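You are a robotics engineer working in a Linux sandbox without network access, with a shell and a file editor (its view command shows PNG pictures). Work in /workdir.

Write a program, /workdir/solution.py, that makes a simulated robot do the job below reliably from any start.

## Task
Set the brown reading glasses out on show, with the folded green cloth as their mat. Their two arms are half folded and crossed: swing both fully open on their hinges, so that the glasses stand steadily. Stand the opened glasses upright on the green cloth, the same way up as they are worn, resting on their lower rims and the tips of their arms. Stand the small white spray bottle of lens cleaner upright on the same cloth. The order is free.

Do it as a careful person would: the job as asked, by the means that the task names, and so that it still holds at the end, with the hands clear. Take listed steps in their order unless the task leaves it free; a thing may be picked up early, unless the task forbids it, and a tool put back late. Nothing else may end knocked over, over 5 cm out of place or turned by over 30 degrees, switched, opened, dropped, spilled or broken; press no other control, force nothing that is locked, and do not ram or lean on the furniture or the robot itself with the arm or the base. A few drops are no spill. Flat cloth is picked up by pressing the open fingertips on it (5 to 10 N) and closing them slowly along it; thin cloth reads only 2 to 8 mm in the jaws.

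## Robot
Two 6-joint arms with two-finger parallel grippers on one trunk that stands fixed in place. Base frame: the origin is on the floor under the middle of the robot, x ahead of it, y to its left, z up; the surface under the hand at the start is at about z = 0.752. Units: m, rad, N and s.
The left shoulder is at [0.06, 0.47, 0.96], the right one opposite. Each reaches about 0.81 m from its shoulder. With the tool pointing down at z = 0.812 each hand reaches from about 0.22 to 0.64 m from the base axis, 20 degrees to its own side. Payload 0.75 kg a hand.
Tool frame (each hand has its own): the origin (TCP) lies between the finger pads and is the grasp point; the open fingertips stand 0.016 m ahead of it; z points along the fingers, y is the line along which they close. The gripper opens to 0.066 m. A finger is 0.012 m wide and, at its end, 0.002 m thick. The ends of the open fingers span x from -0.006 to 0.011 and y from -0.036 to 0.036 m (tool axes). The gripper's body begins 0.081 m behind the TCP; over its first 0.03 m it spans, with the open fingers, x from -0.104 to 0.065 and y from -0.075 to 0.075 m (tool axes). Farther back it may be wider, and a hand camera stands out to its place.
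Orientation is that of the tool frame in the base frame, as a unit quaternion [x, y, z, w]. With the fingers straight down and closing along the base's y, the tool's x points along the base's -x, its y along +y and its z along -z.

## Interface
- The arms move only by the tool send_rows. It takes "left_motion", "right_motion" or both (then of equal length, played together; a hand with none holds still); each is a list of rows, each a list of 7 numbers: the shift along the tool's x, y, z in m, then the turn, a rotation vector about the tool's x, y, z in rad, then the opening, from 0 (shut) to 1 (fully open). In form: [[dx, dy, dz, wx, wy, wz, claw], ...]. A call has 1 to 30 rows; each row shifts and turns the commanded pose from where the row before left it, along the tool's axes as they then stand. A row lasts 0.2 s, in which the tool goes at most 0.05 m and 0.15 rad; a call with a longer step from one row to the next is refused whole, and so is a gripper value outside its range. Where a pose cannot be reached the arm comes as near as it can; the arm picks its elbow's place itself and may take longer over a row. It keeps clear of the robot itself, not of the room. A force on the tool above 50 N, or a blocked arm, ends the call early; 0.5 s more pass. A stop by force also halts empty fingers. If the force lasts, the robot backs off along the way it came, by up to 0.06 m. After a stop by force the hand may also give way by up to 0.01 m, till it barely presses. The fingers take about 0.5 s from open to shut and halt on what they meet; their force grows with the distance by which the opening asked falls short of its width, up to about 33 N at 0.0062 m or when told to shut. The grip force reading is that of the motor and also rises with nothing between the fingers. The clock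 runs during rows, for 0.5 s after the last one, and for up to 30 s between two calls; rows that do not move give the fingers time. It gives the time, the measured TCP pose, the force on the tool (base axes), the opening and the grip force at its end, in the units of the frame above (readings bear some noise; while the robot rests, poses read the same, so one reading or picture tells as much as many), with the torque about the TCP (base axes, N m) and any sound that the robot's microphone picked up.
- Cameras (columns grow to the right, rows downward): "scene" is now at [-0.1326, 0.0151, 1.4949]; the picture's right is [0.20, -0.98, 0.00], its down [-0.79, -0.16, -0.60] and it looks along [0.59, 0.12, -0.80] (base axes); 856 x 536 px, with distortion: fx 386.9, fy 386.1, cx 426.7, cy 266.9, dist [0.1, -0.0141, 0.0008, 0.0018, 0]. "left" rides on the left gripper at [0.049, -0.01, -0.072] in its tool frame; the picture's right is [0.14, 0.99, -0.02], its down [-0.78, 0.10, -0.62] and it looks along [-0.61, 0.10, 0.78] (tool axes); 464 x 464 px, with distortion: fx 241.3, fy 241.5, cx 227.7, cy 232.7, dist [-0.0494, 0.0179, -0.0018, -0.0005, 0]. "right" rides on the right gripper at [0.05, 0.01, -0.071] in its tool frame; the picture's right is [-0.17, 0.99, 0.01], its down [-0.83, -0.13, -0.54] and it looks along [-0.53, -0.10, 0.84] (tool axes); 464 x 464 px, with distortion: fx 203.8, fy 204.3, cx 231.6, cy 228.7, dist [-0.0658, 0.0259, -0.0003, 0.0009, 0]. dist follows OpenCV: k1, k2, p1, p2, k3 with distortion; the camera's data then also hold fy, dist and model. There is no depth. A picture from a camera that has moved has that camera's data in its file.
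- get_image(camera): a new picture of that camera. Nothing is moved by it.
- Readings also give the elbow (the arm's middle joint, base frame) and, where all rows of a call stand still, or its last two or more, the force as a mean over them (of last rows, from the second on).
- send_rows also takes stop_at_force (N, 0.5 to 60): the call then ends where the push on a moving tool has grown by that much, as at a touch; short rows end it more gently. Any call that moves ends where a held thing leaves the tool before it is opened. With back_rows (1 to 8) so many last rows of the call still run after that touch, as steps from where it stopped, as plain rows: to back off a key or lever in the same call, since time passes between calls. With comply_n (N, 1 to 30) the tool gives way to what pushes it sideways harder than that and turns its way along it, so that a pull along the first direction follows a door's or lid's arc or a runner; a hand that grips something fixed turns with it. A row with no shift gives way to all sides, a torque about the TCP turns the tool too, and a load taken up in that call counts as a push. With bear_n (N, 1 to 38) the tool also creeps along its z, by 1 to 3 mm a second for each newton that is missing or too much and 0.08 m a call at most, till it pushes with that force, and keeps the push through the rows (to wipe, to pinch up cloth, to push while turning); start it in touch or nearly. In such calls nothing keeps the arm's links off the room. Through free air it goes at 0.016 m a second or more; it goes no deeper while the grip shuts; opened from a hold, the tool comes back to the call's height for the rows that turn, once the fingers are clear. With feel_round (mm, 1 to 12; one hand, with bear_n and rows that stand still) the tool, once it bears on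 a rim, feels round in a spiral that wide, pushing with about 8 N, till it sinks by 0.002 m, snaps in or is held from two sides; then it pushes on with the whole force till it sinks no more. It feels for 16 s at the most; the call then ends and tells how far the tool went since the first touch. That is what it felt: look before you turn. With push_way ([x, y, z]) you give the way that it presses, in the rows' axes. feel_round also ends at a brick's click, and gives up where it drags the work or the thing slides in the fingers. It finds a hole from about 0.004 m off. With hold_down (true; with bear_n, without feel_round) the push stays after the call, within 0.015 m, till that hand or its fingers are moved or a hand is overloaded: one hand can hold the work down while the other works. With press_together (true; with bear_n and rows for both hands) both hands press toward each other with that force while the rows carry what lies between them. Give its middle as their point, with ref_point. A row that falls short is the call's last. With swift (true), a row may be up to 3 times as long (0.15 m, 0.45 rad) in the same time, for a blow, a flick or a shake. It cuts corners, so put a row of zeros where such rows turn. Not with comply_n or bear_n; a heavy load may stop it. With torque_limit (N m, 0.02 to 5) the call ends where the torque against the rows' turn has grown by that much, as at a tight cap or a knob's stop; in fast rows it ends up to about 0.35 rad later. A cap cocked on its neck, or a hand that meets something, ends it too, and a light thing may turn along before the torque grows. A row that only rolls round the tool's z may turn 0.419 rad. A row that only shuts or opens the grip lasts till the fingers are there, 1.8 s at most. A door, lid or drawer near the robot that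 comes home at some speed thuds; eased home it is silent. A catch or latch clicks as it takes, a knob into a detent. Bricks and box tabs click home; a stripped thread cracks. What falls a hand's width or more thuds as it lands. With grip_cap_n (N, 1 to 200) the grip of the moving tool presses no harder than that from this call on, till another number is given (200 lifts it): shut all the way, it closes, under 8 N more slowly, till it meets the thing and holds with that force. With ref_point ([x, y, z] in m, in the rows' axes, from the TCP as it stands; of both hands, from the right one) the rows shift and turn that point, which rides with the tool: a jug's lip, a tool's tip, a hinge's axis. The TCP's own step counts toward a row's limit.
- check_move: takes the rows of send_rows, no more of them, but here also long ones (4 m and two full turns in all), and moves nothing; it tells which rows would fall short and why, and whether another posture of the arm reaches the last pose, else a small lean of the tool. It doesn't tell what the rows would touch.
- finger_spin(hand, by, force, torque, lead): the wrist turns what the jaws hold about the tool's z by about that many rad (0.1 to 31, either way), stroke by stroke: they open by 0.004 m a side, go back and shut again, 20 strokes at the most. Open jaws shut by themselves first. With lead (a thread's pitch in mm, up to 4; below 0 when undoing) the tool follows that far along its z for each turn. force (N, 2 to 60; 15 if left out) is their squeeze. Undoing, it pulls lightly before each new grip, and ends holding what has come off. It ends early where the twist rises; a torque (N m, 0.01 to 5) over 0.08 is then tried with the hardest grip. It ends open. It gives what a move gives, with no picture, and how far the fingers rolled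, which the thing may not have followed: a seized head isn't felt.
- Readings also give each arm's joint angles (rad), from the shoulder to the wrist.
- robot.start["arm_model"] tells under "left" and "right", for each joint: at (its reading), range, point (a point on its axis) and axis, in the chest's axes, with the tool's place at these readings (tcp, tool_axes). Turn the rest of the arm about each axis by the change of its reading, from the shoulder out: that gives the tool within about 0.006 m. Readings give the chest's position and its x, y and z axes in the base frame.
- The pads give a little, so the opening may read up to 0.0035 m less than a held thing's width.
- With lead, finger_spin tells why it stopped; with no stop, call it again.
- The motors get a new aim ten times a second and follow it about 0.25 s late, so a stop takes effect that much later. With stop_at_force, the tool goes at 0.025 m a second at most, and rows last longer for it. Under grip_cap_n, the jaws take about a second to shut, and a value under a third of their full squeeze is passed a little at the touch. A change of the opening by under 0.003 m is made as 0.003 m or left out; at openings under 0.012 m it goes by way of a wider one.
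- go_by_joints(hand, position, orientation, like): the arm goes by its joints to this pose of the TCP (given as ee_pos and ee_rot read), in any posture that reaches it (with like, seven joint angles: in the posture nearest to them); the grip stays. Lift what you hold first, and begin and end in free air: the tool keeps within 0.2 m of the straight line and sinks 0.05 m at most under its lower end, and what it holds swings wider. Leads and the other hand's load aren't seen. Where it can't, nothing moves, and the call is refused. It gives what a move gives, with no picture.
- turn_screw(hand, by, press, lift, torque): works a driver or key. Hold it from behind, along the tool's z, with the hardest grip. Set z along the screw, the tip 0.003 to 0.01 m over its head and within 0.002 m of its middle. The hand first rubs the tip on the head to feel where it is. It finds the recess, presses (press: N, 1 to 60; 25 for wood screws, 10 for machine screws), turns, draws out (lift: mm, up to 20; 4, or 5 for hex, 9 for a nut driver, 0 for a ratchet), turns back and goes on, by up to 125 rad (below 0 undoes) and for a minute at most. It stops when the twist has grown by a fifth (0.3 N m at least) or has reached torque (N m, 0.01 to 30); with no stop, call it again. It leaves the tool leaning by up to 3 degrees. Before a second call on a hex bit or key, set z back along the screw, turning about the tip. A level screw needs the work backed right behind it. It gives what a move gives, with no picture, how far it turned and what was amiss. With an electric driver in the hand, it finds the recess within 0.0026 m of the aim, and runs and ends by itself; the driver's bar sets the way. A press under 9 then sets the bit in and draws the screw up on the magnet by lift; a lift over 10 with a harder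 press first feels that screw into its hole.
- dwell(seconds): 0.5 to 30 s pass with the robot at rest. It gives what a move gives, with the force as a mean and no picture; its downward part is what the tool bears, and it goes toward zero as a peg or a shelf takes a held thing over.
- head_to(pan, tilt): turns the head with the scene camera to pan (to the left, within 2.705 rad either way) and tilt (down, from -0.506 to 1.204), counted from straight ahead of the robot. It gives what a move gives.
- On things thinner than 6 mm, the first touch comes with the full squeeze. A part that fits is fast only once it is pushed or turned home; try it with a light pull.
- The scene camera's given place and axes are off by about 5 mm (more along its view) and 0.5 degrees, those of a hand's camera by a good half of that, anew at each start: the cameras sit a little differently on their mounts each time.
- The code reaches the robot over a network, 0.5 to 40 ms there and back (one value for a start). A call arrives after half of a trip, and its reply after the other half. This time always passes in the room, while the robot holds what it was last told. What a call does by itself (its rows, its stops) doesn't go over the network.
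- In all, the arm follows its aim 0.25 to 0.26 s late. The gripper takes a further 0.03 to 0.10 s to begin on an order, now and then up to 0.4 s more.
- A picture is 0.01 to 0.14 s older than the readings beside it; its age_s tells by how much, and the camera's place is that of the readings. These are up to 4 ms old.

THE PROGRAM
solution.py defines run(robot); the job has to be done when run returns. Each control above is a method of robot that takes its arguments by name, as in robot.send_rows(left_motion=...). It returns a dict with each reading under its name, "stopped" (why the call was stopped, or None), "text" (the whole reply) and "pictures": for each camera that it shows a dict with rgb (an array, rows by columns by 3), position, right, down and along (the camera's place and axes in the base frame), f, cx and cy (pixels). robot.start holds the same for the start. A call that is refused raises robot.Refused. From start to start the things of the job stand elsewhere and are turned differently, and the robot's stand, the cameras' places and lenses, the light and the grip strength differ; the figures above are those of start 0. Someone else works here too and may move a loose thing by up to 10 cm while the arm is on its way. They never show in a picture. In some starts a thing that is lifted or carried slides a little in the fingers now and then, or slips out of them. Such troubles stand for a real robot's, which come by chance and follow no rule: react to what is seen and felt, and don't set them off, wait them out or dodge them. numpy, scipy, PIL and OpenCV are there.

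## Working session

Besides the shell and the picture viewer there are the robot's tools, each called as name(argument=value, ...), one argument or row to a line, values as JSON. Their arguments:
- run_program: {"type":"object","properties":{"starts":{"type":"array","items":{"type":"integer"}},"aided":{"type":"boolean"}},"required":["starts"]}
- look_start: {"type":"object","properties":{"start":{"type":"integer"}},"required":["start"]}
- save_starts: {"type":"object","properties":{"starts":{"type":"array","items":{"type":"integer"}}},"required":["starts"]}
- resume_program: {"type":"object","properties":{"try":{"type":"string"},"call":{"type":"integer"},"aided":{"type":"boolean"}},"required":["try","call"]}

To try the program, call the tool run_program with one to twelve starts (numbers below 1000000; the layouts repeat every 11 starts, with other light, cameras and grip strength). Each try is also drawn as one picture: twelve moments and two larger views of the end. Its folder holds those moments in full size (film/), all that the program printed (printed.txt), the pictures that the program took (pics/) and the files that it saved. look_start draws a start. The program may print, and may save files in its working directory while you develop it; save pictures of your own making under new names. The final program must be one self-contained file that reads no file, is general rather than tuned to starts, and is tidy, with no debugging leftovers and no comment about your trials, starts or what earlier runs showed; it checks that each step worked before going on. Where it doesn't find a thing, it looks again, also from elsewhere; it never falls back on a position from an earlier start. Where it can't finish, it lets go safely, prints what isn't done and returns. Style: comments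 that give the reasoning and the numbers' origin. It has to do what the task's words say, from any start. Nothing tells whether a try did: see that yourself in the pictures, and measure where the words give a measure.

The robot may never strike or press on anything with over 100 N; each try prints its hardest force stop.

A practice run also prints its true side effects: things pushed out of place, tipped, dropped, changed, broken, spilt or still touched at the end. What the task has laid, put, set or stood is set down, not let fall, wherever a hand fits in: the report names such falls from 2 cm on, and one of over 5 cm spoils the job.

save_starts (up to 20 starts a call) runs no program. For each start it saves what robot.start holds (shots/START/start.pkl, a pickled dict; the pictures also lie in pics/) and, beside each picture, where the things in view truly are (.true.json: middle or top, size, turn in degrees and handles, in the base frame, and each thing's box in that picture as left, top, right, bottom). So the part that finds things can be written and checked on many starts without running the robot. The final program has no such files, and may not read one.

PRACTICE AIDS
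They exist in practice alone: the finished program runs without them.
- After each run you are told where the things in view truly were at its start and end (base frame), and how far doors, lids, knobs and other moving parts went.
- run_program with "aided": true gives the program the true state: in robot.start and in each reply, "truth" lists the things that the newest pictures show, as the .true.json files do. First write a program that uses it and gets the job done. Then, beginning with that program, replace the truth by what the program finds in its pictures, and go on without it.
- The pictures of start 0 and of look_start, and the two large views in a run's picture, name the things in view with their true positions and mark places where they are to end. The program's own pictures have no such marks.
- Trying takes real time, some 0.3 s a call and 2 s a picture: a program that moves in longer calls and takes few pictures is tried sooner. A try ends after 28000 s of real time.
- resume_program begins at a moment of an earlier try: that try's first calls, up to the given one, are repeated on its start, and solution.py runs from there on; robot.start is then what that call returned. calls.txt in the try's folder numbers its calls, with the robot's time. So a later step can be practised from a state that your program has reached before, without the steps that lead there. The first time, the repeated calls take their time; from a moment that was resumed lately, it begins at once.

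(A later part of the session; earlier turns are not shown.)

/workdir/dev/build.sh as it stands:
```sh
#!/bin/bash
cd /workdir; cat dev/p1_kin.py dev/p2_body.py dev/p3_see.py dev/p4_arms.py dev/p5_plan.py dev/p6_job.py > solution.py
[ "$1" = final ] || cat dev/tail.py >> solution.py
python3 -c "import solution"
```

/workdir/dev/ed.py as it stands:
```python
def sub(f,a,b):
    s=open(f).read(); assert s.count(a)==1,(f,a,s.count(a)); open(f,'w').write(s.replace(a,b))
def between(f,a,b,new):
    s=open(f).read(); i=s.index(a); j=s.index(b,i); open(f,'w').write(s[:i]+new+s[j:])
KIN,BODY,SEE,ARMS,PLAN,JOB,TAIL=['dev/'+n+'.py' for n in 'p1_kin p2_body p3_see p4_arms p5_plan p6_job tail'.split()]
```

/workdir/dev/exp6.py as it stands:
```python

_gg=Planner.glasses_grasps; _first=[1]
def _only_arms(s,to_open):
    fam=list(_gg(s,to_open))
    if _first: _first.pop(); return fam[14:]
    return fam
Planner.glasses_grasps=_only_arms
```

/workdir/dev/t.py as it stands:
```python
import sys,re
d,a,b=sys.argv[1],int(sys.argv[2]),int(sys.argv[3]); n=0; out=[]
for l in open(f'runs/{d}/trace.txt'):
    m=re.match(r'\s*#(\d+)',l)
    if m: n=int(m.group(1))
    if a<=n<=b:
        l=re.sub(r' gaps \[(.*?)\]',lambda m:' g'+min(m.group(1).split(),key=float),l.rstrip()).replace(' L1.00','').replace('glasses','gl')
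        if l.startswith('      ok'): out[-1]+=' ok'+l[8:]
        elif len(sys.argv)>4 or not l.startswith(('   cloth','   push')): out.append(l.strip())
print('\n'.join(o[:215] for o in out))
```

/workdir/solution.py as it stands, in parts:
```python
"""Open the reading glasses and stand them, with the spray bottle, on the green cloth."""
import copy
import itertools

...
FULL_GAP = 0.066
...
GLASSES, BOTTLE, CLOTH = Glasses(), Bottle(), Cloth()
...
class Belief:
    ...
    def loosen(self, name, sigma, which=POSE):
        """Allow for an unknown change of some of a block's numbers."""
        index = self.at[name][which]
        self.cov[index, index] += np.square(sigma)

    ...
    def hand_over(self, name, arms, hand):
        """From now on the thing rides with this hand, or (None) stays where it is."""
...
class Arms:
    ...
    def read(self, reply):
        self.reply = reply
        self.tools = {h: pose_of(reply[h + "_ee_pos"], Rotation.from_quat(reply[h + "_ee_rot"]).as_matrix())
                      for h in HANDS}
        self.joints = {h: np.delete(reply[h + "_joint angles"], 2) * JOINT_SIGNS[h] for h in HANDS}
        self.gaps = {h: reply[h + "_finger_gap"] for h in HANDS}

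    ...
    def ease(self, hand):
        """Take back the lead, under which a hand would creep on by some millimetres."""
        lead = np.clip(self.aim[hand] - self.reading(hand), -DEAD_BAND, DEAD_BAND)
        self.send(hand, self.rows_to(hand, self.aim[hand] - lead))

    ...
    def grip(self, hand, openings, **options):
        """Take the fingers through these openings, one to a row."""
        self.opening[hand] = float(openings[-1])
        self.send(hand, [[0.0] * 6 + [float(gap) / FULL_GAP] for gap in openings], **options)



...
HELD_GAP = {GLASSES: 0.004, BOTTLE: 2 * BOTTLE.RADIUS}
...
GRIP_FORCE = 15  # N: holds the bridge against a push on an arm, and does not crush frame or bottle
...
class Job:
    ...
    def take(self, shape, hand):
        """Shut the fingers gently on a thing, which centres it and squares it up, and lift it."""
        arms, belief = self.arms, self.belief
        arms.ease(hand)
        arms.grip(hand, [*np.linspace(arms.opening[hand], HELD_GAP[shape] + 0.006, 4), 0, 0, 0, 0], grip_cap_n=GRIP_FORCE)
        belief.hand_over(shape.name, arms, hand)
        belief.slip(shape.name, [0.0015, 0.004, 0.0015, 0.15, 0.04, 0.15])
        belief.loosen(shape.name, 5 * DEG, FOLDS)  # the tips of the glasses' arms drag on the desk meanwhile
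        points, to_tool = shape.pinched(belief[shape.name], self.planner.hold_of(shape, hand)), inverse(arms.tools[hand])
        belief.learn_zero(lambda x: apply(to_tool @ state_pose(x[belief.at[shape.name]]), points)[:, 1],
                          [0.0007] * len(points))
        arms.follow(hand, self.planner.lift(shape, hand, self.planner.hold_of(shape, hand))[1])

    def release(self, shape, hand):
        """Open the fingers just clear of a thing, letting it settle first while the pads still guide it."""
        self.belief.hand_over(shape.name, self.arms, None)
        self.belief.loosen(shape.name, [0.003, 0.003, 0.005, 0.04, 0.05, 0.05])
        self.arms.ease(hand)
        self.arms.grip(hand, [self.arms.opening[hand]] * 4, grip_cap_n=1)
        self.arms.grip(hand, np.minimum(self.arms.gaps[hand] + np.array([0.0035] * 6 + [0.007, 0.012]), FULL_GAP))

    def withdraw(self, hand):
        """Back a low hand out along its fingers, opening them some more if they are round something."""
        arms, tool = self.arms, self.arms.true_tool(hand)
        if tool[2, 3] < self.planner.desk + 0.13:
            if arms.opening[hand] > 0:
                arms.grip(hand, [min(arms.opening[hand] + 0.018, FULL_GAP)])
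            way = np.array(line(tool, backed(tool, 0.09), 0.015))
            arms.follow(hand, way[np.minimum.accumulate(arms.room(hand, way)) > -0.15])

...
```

View /workdir/v/a.png

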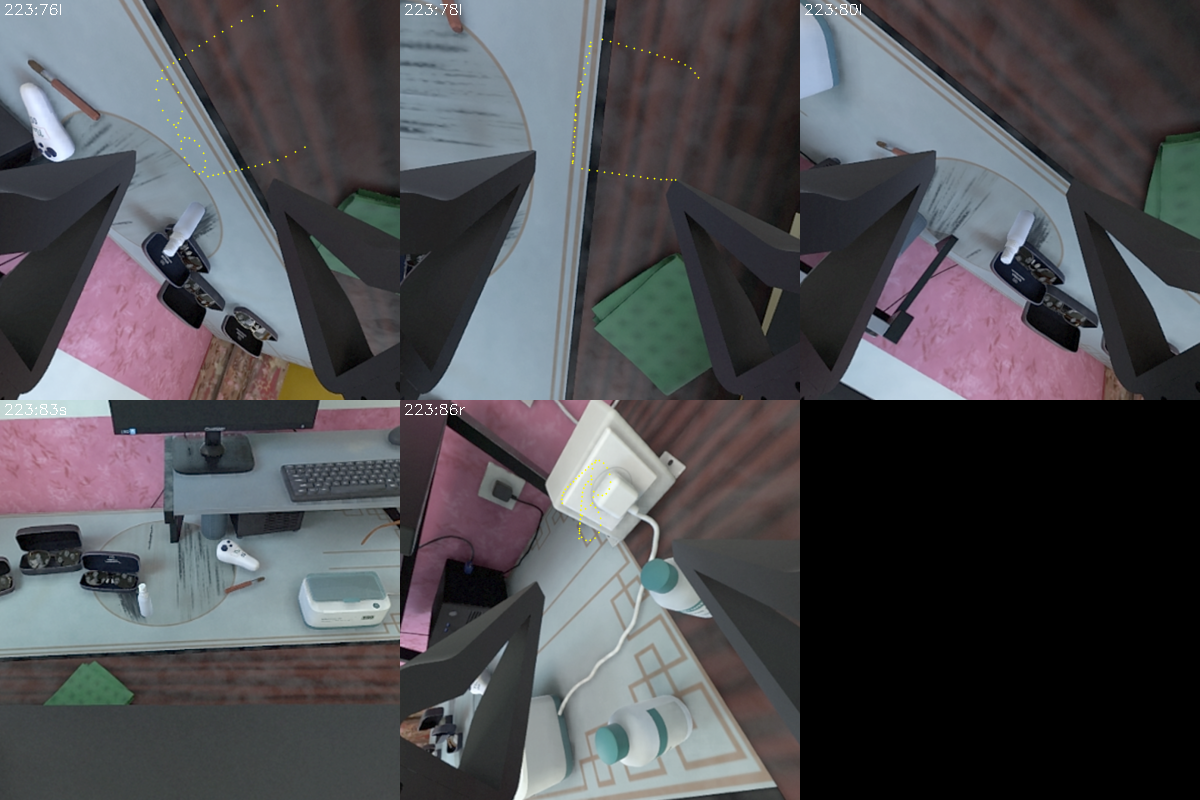

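```bash
cd /workdir && for r in runs/035_start32[0-7] runs/037_start329; do n=$(grep -m1 -oE '^#[0-9]+ t=[0-9]+ put_down glasses' $r/trace.txt | grep -oE '[0-9]+' | head -1); [ -n "$n" ] && awk -v n=$n '($1>n && $1<=n+11) {printf "%s:%s/%s/%.4f ", $4,$(NF-3),$(NF-2),$7+0}' $r/moves.txt | cut -c1-260; echo; done; python3 dev/t.py 037_start329 96 135 | cut -c1-180; awk '($1>=100 && $1<=112)' runs/037_start329/moves.txt | cut -c1-150; grep -h ' grasp' runs/037_*/trace.txt | head -3; for s in 313 316 329 223; do grep -E '^#.*(aside|open_arm|pick_up)' runs/037_start$s/trace.txt | head -4 | tr '\n' ' '; echo; done
```

```text
1:0.0021/15.1/0.8562 3:0.0021/15.3/0.8392 2:0.0021/14.8/0.8349 10:0.0023/15.3/0.8265 2:0.0023/15.5/0.8265 2:0.0023/15.6/0.8263 1:0.0023/16.0/0.8267 4:0.0031/3.4/0.8264 8:0.0156/0.1/0.8267 1:0.0335/0.0/0.8269 6:0.0335/0.1/0.9017 

1:0.0028/14.1/0.7453 2:0.0028/14.1/0.7359 10:0.0028/14.4/0.7233 1:0.0028/14.0/0.7234 4:0.0034/3.2/0.7234 8:0.0158/0.1/0.7232 1:0.0338/0.0/0.7233 7:0.0338/0.0/0.7894 16:0.0657/0.1/0.8453 19:0.0657/0.0/1.1170 

1:0.0024/16.1/0.7500 2:0.0024/16.4/0.7405 2:0.0024/16.6/0.7377 10:0.0024/16.4/0.7267 2:0.0024/16.1/0.7245 1:0.0024/16.2/0.7246 4:0.003/3.2/0.7247 8:0.0147/0.0/0.7247 1:0.0327/0.0/0.7248 6:0.0327/0.0/0.7844 20:0.0657/0.0/0.8471 

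1:0.0031/14.1/0.8640 1:0.0031/15.4/0.8618 2:0.0031/14.2/0.8582 2:0.0031/14.3/0.8556 2:0.0031/14.7/0.8548 9:0.0031/14.7/0.8449 1:0.0031/14.8/0.8454 4:0.0036/2.6/0.8450 8:0.0154/0.0/0.8454 1:0.0334/0.0/0.8450 6:0.0334/0.0/0.9149 

1:0.0029/14.6/0.8672 1:0.0029/14.6/0.8627 10:0.0029/14.9/0.8491 1:0.0029/14.9/0.8490 4:0.0035/2.8/0.8491 8:0.016/0.1/0.8492 1:0.0341/0.1/0.8490 6:0.0341/0.0/0.9217 16:0.066/0.0/0.9810 30:0.066/0.1/1.1071 

1:0.0023/16.4/0.8620 2:0.0023/16.1/0.8491 2:0.0023/16.1/0.8496 9:0.0023/16.6/0.8376 1:0.0023/16.6/0.8375 4:0.0029/3.6/0.8379 8:0.015/0.1/0.8381 1:0.033/0.0/0.8380 6:0.033/0.0/0.9088 18:0.066/0.0/0.9665 

1:0.003/14.5/0.8702 1:0.003/14.5/0.8669 2:0.003/14.5/0.8644 10:0.003/14.5/0.8504 1:0.003/14.9/0.8503 4:0.0036/2.6/0.8503 8:0.0152/0.1/0.8504 1:0.0332/0.0/0.8504 7:0.0332/0.1/0.9238 8:0.066/0.1/0.9799 

#96 r:bottle sup 0.79 seen 0.41 sur 0.9 L0.80 [0.68 0.70 0.75] g32.0 ok [402 -56 829 -115 -1 0 108] err [1.6 1.6 -1.6 0.0 0.7 0.0 1.0]
#99 l:bottle sup 0.83 seen 0.35 sur 0.6 L0.88 [0.59 0.76 0.77] g32.0 ok [401 -56 830 -114 -0 0 108] err [0.6 1.1 -1.5 0.0 0.1 0.0 1.0]
#99 l:cloth sup 0.58 seen 0.75 sur 0.7 [0.58] g32.0 ok [405 -56 802 20 0 -0 108] err [0.5 2.2 2.2 0.7 0.0 -0.5 0.4]
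#99 t=193 put_down bottle right
#109 r:bottle sup 0.78 seen 0.54 sur 1.2 L0.71 [0.70 0.75 0.72] g45.0 ok [404 -60 813 -116 5 4 108] err [2.3 0.4 0.4 0.0 0.8 7.0 0.9]
Setback: the bottle would not stand
#112 t=210 free_hands
#113 r:bottle sup 0.81 seen 0.41 sur 0.7 L0.80 [0.70 0.75 0.74] g32.4 ok [402 -61 839 -115 3 2 108] err [1.4 1.7 -1.0 0.0 1.3 4.0 1.0]
#115 l:bottle sup 0.83 seen 0.36 sur 0.5 L0.93 [0.61 0.74 0.78] g32.4 ok [402 -61 840 -114 3 2 108] err [1.5 1.3 -0.6 0.0 1.0 4.0 1.0]
#115 t=212 set_aside bottle right
#124 r:bottle sup 0.86 seen 0.63 sur 0.5 L0.57 [0.79 0.83 0.78] g32.4 ok [301 119 840 -180 1 -2 108] err [-1.5 -0.6 -5.3 0.0 1.4 1.0 1.0]
#126 l:bottle sup 0.86 seen 0.46 sur 2.2 L0.75 [0.77 0.76 0.80] g32.4 ok [303 118 842 178 1 -2 109] err [0.8 -1.0 -3.0 0.0 0.9 1.0 1.3]
#126 t=232 put_down bottle right
100 193.8 right 1 [0.401, -0.063, 0.8786] [0.691, 0.606, 0.0, 1.384, 0.583, 1.07, -1.557] F [15.2, 13.9, -4.2] gap 0.032 13.3 other 0.066
101 194.5 right 1 [0.4044, -0.065, 0.879] [0.682, 0.606, 0.0, 1.384, 0.588, 1.068, -1.571] F [-12.2, -8.8, -0.4] gap 0.032 13.0 other 0.066
102 195.4 right 2 [0.4033, -0.0622, 0.8806] [0.689, 0.607, 0.0, 1.372, 0.581, 1.077, -1.56] F [-13.9, -11.7, -0.1] gap 0.032 12.9 other 0.066
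103 196.3 right 2 [0.4055, -0.0611, 0.8795] [0.689, 0.613, 0.0, 1.367, 0.581, 1.07, -1.566] F [-14.6, -11.0, 1.6] gap 0.032 13.0 other 0.066
104 197.3 right 2 [0.4029, -0.0644, 0.8775] [0.688, 0.606, 0.0, 1.386, 0.579, 1.065, -1.564] F [15.3, 14.2, -3.9] gap 0.032 13.4 other 0.066
105 201.2 right 17 [0.4033, -0.0638, 0.8664] [0.688, 0.625, 0.0, 1.393, 0.588, 1.044, -1.583] F [-0.2, -0.2, -9.7] gap 0.032 13.0 other 0.066
106 202.0 right 1 [0.4035, -0.0638, 0.8659] [0.688, 0.625, 0.0, 1.395, 0.59, 1.038, -1.588] F [13.4, 11.4, -2.4] gap 0.032 13.1 other 0.066
107 203.3 right 4 [0.4029, -0.0638, 0.8655] [0.688, 0.623, 0.0, 1.398, 0.593, 1.038, -1.588] F [15.4, 12.0, -3.8] gap 0.033 3.2 other 0.066
108 205.4 right 8 [0.4021, -0.0637, 0.8654] [0.689, 0.625, 0.0, 1.398, 0.593, 1.04, -1.587] F [6.2, 5.7, -5.8] gap 0.045 0.1 other 0.066
110 206.4 right 1 [0.4014, -0.0637, 0.8648] [0.689, 0.623, 0.0, 1.4, 0.595, 1.038, -1.59] F [13.8, 11.0, -2.5] gap 0.045 0.1 other 0.066
111 208.8 right 8 [0.4007, -0.0644, 0.8642] [0.689, 0.623, 0.0, 1.401, 0.592, 1.042, -1.585] F [0.1, -0.1, -0.5] gap 0.0324 13.6 other 0.066
112 209.9 right 3 [0.398, -0.0653, 0.8926] [0.695, 0.572, 0.0, 1.386, 0.56, 1.091, -1.543] F [-0.3, -0.4, -8.8] gap 0.0324 13.2 other 0.066
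   grasp right z [0.72 -0.05 -0.69] x [-0.69 -0.05 -0.72]
   grasp left z [-0.31 0.00 -0.95] x [-0.95 0.00 0.31]
   grasp left z [-0.33 -0.38 -0.87] x [0.57 0.65 -0.50]
#16 t=40 pick_up glasses 1 #27 t=57 open_arm 1 left #27 t=57 set_aside glasses left #43 t=82 pick_up glasses 1 
#17 t=44 pick_up glasses 1 #31 t=68 open_arm 1 right #47 t=101 open_arm 2 right #78 t=159 pick_up bottle 
#17 t=42 pick_up glasses 2 #30 t=65 open_arm 2 right #46 t=96 open_arm 1 right #76 t=154 pick_up bottle 
#17 t=47 pick_up glasses 2 #32 t=80 open_arm 2 right #48 t=109 open_arm 1 right #61 t=139 set_aside glasses right 
```

```bash
cd /workdir && python3 - <<'E'
exec(open('dev/ed.py').read())
between(JOB,'    def release(self, shape, hand):','    def withdraw(','''    def release(self, shape, hand):
        """Open the fingers just clear of a thing. The bottle first settles while the pads still guide it."""
        arms = self.arms
        with contextlib.suppress(Setback):  # the fingers have to open whatever happens
            arms.ease(hand)
            if shape is BOTTLE:
                arms.grip(hand, [arms.opening[hand]] * 4, grip_cap_n=1)
        self.belief.hand_over(shape.name, arms, None)
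        self.belief.loosen(shape.name, [0.003, 0.003, 0.005, 0.04, 0.05, 0.05])
        arms.grip(hand, np.minimum(arms.gaps[hand] + np.array([0.0035] * 6 + [0.007, 0.012]), FULL_GAP))

''')
sub(JOB,'''        arms.grip(hand, [*np.linspace(arms.opening[hand], HELD_GAP[shape] + 0.006, 4), 0, 0, 0, 0], grip_cap_n=GRIP_FORCE)
        belief.hand_over(shape.name, arms, hand)
''','''        try:
            nearing = np.linspace(arms.opening[hand], HELD_GAP[shape] + 0.006, 4)
            arms.grip(hand, [*nearing, 0, 0, 0, 0], grip_cap_n=GRIP_FORCE)
        finally:  # even if that was cut short, the fingers may hold it now
            belief.hand_over(shape.name, arms, hand)
''')
sub(KIN,'import copy\n','import contextlib\nimport copy\n')
sub('dev/exp6.py','_first=[1]','_first=[1,1]')
E
dev/build.sh; cat dev/exp6.py >> solution.py
```

```text
(no output)
```

run_program(
  starts=[316,329,223],
  aided=true,
)

```text
start 316: the program ran to its end; ended at 263 s after 136 calls; force stops 0; side effects: none; picture: runs/038_start316/film.png
truly, at the start (base frame, m): reading glasses left temple middle [0.686, -0.25, 0.823], turned to 35.4 degrees (shut 84.0, open 0.0); reading glasses right temple middle [0.708, -0.234, 0.823], turned to 41.4 degrees (shut 88.0, open 0.0); reading glasses middle [0.672, -0.18, 0.823], turned -156.0 degrees; folded cleaning cloth middle [0.41, -0.047, 0.81]; spray bottle middle [0.644, -0.068, 0.846], turned -122.0 degrees; spray cap middle [0.644, -0.068, 0.905], turned -122.0 degrees; spray pump middle [0.644, -0.068, 0.854], turned -122.0 degrees; grey sunglasses middle [0.752, 0.052, 0.819], turned -96.0 degrees; blue glasses case middle [0.744, 0.053, 0.812], turned -94.0 degrees; lens brush middle [0.712, -0.367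, 0.808], turned 29.0 degrees
truly, at the end (base frame, m): reading glasses left temple middle [0.458, -0.099, 0.838], turned to -0.0 degrees (shut 84.0, open 0.0); reading glasses right temple middle [0.404, 0.015, 0.838], turned to 0.0 degrees (shut 88.0, open 0.0); reading glasses middle [0.354, -0.079, 0.837], turned -64.0 degrees; folded cleaning cloth middle [0.41, -0.047, 0.81]; spray bottle middle [0.415, -0.046, 0.857], turned -14.0 degrees; spray button middle [0.415, -0.047, 0.92], slid to -0.0 (shut 0.0, open 0.004); spray cap middle [0.415, -0.047, 0.917], turned -14.0 degrees; spray pump middle [0.415, -0.046, 0.865], turned -14.0 degrees; cleaner lid middle [0.664, -0.615, 0.899], turned to -0.0 degrees (shut 0.0, open 98.0)
truly, parts that move: reading glasses left temple turns from 84 (shut) to 0 (open) degrees: 35.4 at the start, -0 to 35.4 on the way, -0 at the end; reading glasses right temple turns from 88 (shut) to 0 (open) degrees: 41.4 at the start, -0 to 41.6 on the way, 0 at the end; cleaner lid turns from 0 (shut) to 98 (open) degrees: -0 at the start, -0 to -0 on the way, -0 at the end; blue glasses case lid turns from 0 (shut) to 100 (open) degrees: 100 at the start, 100 to 100 on the way, 100 at the end; thumb stick turns from 0 (shut) to 20 (open) degrees: 0 at the start, 0 to 0 on the way, 0 at the end; lower controller button slides from 0 (shut) to 2 (open) mm: -0 at the start, -0 to -0 on the way, -0 at the end; spray button slides from 0 (shut) to 4 (open) mm: -0 at the start, -0 to -0 on the way, -0 at the end; silver sunglasses left temple turns from 84 (shut) to 0 (open) degrees: 83.5 at the start, 83.5 to 83.5 on the way, 83.5 at the end
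Done.
TRUE feet [15 15 12 14] z 17 tilt [0 1] fold [-0.0 0.0] bottle tilt 1 in 70
cpu 33 desk 0.8014 [-1.1 0.0 -0.0 2.6 -1.0 -1.5] [-1.3 0.2 -0.5 3.1 1.2 1.1]

start 329: the program ran to its end; ended at 300 s after 146 calls; force stops 0; side effects: none; picture: runs/038_start329/film.png
truly, at the start (base frame, m): reading glasses left temple middle [0.691, -0.32, 0.826], turned to 41.5 degrees (shut 84.0, open 0.0); reading glasses right temple middle [0.692, -0.289, 0.826], turned to 35.4 degrees (shut 88.0, open 0.0); reading glasses middle [0.617, -0.319, 0.827], turned -82.0 degrees; folded cleaning cloth middle [0.404, -0.059, 0.811]; spray bottle middle [0.681, -0.195, 0.847], turned -91.0 degrees
truly, at the end (base frame, m): reading glasses left temple middle [0.358, 0.01, 0.838], turned to -0.0 degrees (shut 84.0, open 0.0); reading glasses right temple middle [0.404, -0.126, 0.839], turned to -0.0 degrees (shut 88.0, open 0.0); reading glasses middle [0.474, -0.027, 0.839], turned 109.0 degrees; folded cleaning cloth middle [0.405, -0.058, 0.81]; spray bottle middle [0.403, -0.053, 0.858], turned -79.0 degrees; spray button middle [0.402, -0.053, 0.922], slid to -0.0 (shut 0.0, open 0.004); spray cap middle [0.402, -0.053, 0.919], turned -79.0 degrees; spray pump middle [0.403, -0.053, 0.866], turned -79.0 degrees
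truly, parts that move: reading glasses left temple turns from 84 (shut) to 0 (open) degrees: 41.5 at the start, -0 to 45.2 on the way, -0 at the end; reading glasses right temple turns from 88 (shut) to 0 (open) degrees: 35.4 at the start, -0 to 35.4 on the way, -0 at the end; blue glasses case lid turns from 0 (shut) to 100 (open) degrees: 100 at the start, 100 to 100 on the way, 100 at the end; spray button slides from 0 (shut) to 4 (open) mm: -0 at the start, -0 to -0 on the way, -0 at the end; grey sunglasses left temple turns from 84 (shut) to 0 (open) degrees: 83.5 at the start, 83.5 to 83.5 on the way, 83.5 at the end; lower controller button slides from 0 (shut) to 2 (open) mm: -0 at the start, -0 to -0 on the way, -0 at the end; upper controller button slides from 0 (shut) to 2 (open) mm: -0 at the start, -0 to -0 on the way, -0 at the end; cleaner lid turns from 0 (shut) to 98 (open) degrees: -0 at the start, -0 to -0 on the way, -0 at the end
Done.
TRUE feet [1 4 6 5] z 15 tilt [0 0] fold [-0.0 -0.0] bottle tilt 1 in 76
cpu 35 desk 0.8037 [0.1 0.1 -0.3 -0.7 -0.4 4.1] [0.2 0.1 -0.6 -0.3 -0.1 2.3]

start 223: the program ran to its end; ended at 1339 s after 713 calls; force stops 0; side effects: none; picture: runs/038_start223/film.png
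truly, at the start (base frame, m): reading glasses left temple middle [0.45, 0.007, 0.724], turned to 41.5 degrees (shut 84.0, open 0.0); reading glasses right temple middle [0.439, -0.018, 0.724], turned to 35.5 degrees (shut 88.0, open 0.0); reading glasses middle [0.509, -0.014, 0.725], turned 79.0 degrees; folded cleaning cloth middle [0.242, 0.238, 0.711]; spray bottle middle [0.487, 0.133, 0.743], turned -97.0 degrees; refill cap middle [0.467, -0.632, 0.795], turned -113.0 degrees; refill cap middle [0.552, -0.723, 0.794], turned -77.0 degrees; spray cap middle [0.487, 0.133, 0.797], turned -97.0 degrees; spray pump middle [0.487, 0.133, 0.75], turned -97.0 degrees; funnel middle [0.457, -0.769, 0.725], turned -128.0 degrees; refill bottle middle [0.467, -0.632, 0.752], turned -113.0 degrees; empty refill bottle middle [0.552, -0.723, 0.75], turned -77.0 degrees; measuring jug middle [0.499, -0.896, 0.771], turned -87.0 degrees; grey sunglasses middle [0.587, 0.239, 0.719], turned -96.0 degrees; ultrasonic cleaner plug middle [0.678, -0.722, 0.778], turned -87.0 degrees; blue glasses case middle [0.581, 0.241, 0.713], turned -95.0 degrees
truly, at the end (base frame, m): reading glasses left temple middle [0.304, -0.048, 0.723], turned to 1.0 degrees (shut 84.0, open 0.0); reading glasses right temple middle [0.423, -0.051, 0.725], turned to 2.1 degrees (shut 88.0, open 0.0); reading glasses middle [0.366, 0.034, 0.724], turned 179.0 degrees; folded cleaning cloth middle [0.242, 0.238, 0.711]; spray bottle middle [0.487, 0.133, 0.743], turned -97.0 degrees; cleaner start button middle [0.443, -0.416, 0.782], slid to -0.0 (shut 0.0, open 0.001); keyboard middle [0.67, -0.415, 0.977], turned -85.0 degrees; cleaner lid middle [0.498, -0.356, 0.79], turned to -0.0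 degrees (shut 0.0, open 98.0); ultrasonic cleaner middle [0.488, -0.357, 0.743], turned -87.0 degrees; refill cap middle [0.467, -0.632, 0.795], turned -113.0 degrees
truly, parts that move: reading glasses left temple turns from 84 (shut) to 0 (open) degrees: 41.5 at the start, -0 to 42.5 on the way, 1 at the end; reading glasses right temple turns from 88 (shut) to 0 (open) degrees: 35.5 at the start, 0 to 35.8 on the way, 2.1 at the end; cleaner start button slides from 0 (shut) to 1 (open) mm: -0 at the start, -0 to -0 on the way, -0 at the end; cleaner lid turns from 0 (shut) to 98 (open) degrees: -0 at the start, -0 to -0 on the way, -0 at the end; blue glasses case lid turns from 0 (shut) to 100 (open) degrees: 100 at the start, 100 to 100 on the way, 100 at the end; grey sunglasses right temple turns from 88 (shut) to 0 (open) degrees: 88.4 at the start, 88.4 to 88.4 on the way, 88.4 at the end; spray button slides from 0 (shut) to 4 (open) mm: -0 at the start, -0 to -0 on the way, -0 at the end; thumb stick turns from 0 (shut) to 20 (open) degrees: 0 at the start, 0 to 0 on the way, 0 at the end
Not done: the glasses do not stand on the cloth; the bottle does not stand on the cloth
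TRUE feet [-122 -180 -169 -272] z 2 tilt [1 0] fold [1.0 2.1] bottle tilt 0 in -201
cpu 153 desk 0.7009 [-0.8 0.9 -0.5 4.2 2.1 0.2] [-1.1 0.0 0.4 4.4 -0.7 -0.1]
```

```bash
cd /workdir && dev/build.sh && wc -l solution.py dev/p*.py && grep -E '^#|grasp|cloth (left|right)' runs/038_start223/trace.txt | cut -c1-220 | head -70
```

```text
  2032 solution.py
   155 dev/p1_kin.py
    44 dev/p2_body.py
   708 dev/p3_see.py
   123 dev/p4_arms.py
   404 dev/p5_plan.py
   503 dev/p6_job.py
  3969 total
#0 t=0 find cloth
#6 t=17 find glasses
#11 t=30 find bottle
#16 t=43 pick_up glasses 2
   cloth right inf [0.33 -0.38 -0.87] h0.035
   cloth right inf [0.33 -0.38 -0.87] h0.035
   cloth left inf [-0.29 -0.41 -0.87] h0.035
   cloth left inf [-0.24 -0.44 -0.86] h0.035
   cloth right inf [0.44 -0.57 -0.69] h0.035
   cloth left inf [0.24 -0.46 -0.86] h0.035
   cloth left inf [0.24 -0.46 -0.86] h0.035
   cloth right inf [-0.14 -0.51 -0.85] h0.035
   cloth right inf [-0.14 -0.51 -0.85] h0.035
   cloth left inf [-0.26 -0.70 -0.67] h0.035
   grasp right z [0.33 -0.38 -0.87] x [0.57 -0.65 0.50]
#29 t=74 open_arm 2 right
#29 t=74 set_aside glasses right
#34 t=86 put_down glasses right
#45 t=104 pick_up glasses 2
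   cloth left 7.28 [-0.59 0.00 -0.81] h0.035
   cloth left 3.12 [-0.31 0.00 -0.95] h0.035
   cloth right inf [0.31 0.00 -0.95] h0.035
   cloth left 2.65 [-0.31 0.00 -0.95] h0.035
   cloth right inf [0.31 0.00 -0.95] h0.035
   cloth left 2.74 [-0.59 0.00 -0.81] h0.035
   cloth right inf [0.59 0.00 -0.81] h0.035
   cloth right inf [0.59 0.00 -0.81] h0.035
   cloth right inf [0.72 0.00 -0.69] h0.035
   cloth left 8.66 [-0.72 0.00 -0.69] h0.035
   grasp left z [-0.59 0.00 -0.81] x [-0.81 0.00 0.59]
#57 t=134 open_arm 2 left
#70 t=168 open_arm 1 left
#83 t=192 stand_on_cloth glasses left
   cloth left inf [-0.57 0.01 -0.82] h0.035
#84 t=197 set_aside glasses left
#87 t=206 put_down glasses left
#96 t=222 pick_up glasses
   cloth left inf [0.00 0.00 -1.00] h0.035
   cloth left inf [0.00 0.00 -1.00] h0.035
   cloth left inf [-0.31 0.00 -0.95] h0.035
   cloth right inf [-0.31 0.00 -0.95] h0.035
   cloth right inf [0.00 0.00 -1.00] h0.035
   cloth right inf [0.00 0.00 -1.00] h0.035
   cloth left inf [-0.31 0.00 -0.95] h0.035
   cloth left inf [0.31 0.00 -0.95] h0.035
   cloth right inf [-0.31 0.00 -0.95] h0.035
   cloth left inf [0.31 0.00 -0.95] h0.035
   grasp left z [0.00 0.00 -1.00] x [-1.00 0.00 -0.00]
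#111 t=245 stand_on_cloth glasses left
   cloth left inf [0.00 -0.00 -1.00] h0.035
#111 t=245 set_aside glasses left
#114 t=254 put_down glasses left
#123 t=268 pick_up glasses
   cloth right inf [0.00 0.00 -1.00] h0.035
   cloth right inf [0.00 0.00 -1.00] h0.035
   cloth left inf [0.00 0.00 -1.00] h0.035
   cloth left inf [0.00 0.00 -1.00] h0.035
   cloth left inf [0.31 0.00 -0.95] h0.035
   cloth right inf [-0.31 0.00 -0.95] h0.035
   cloth right inf [0.31 0.00 -0.95] h0.035
   cloth left inf [0.31 0.00 -0.95] h0.035
   cloth right inf [-0.31 0.00 -0.95] h0.035
   cloth right inf [0.31 0.00 -0.95] h0.035
   grasp right z [0.00 0.00 -1.00] x [-1.00 0.00 -0.00]
#135 t=292 stand_on_cloth glasses right
   cloth right inf [0.01 -0.00 -1.00] h0.035
#135 t=292 set_aside glasses right
#138 t=300 put_down glasses right
#150 t=317 pick_up glasses
   cloth right inf [0.00 0.00 -1.00] h0.035
```

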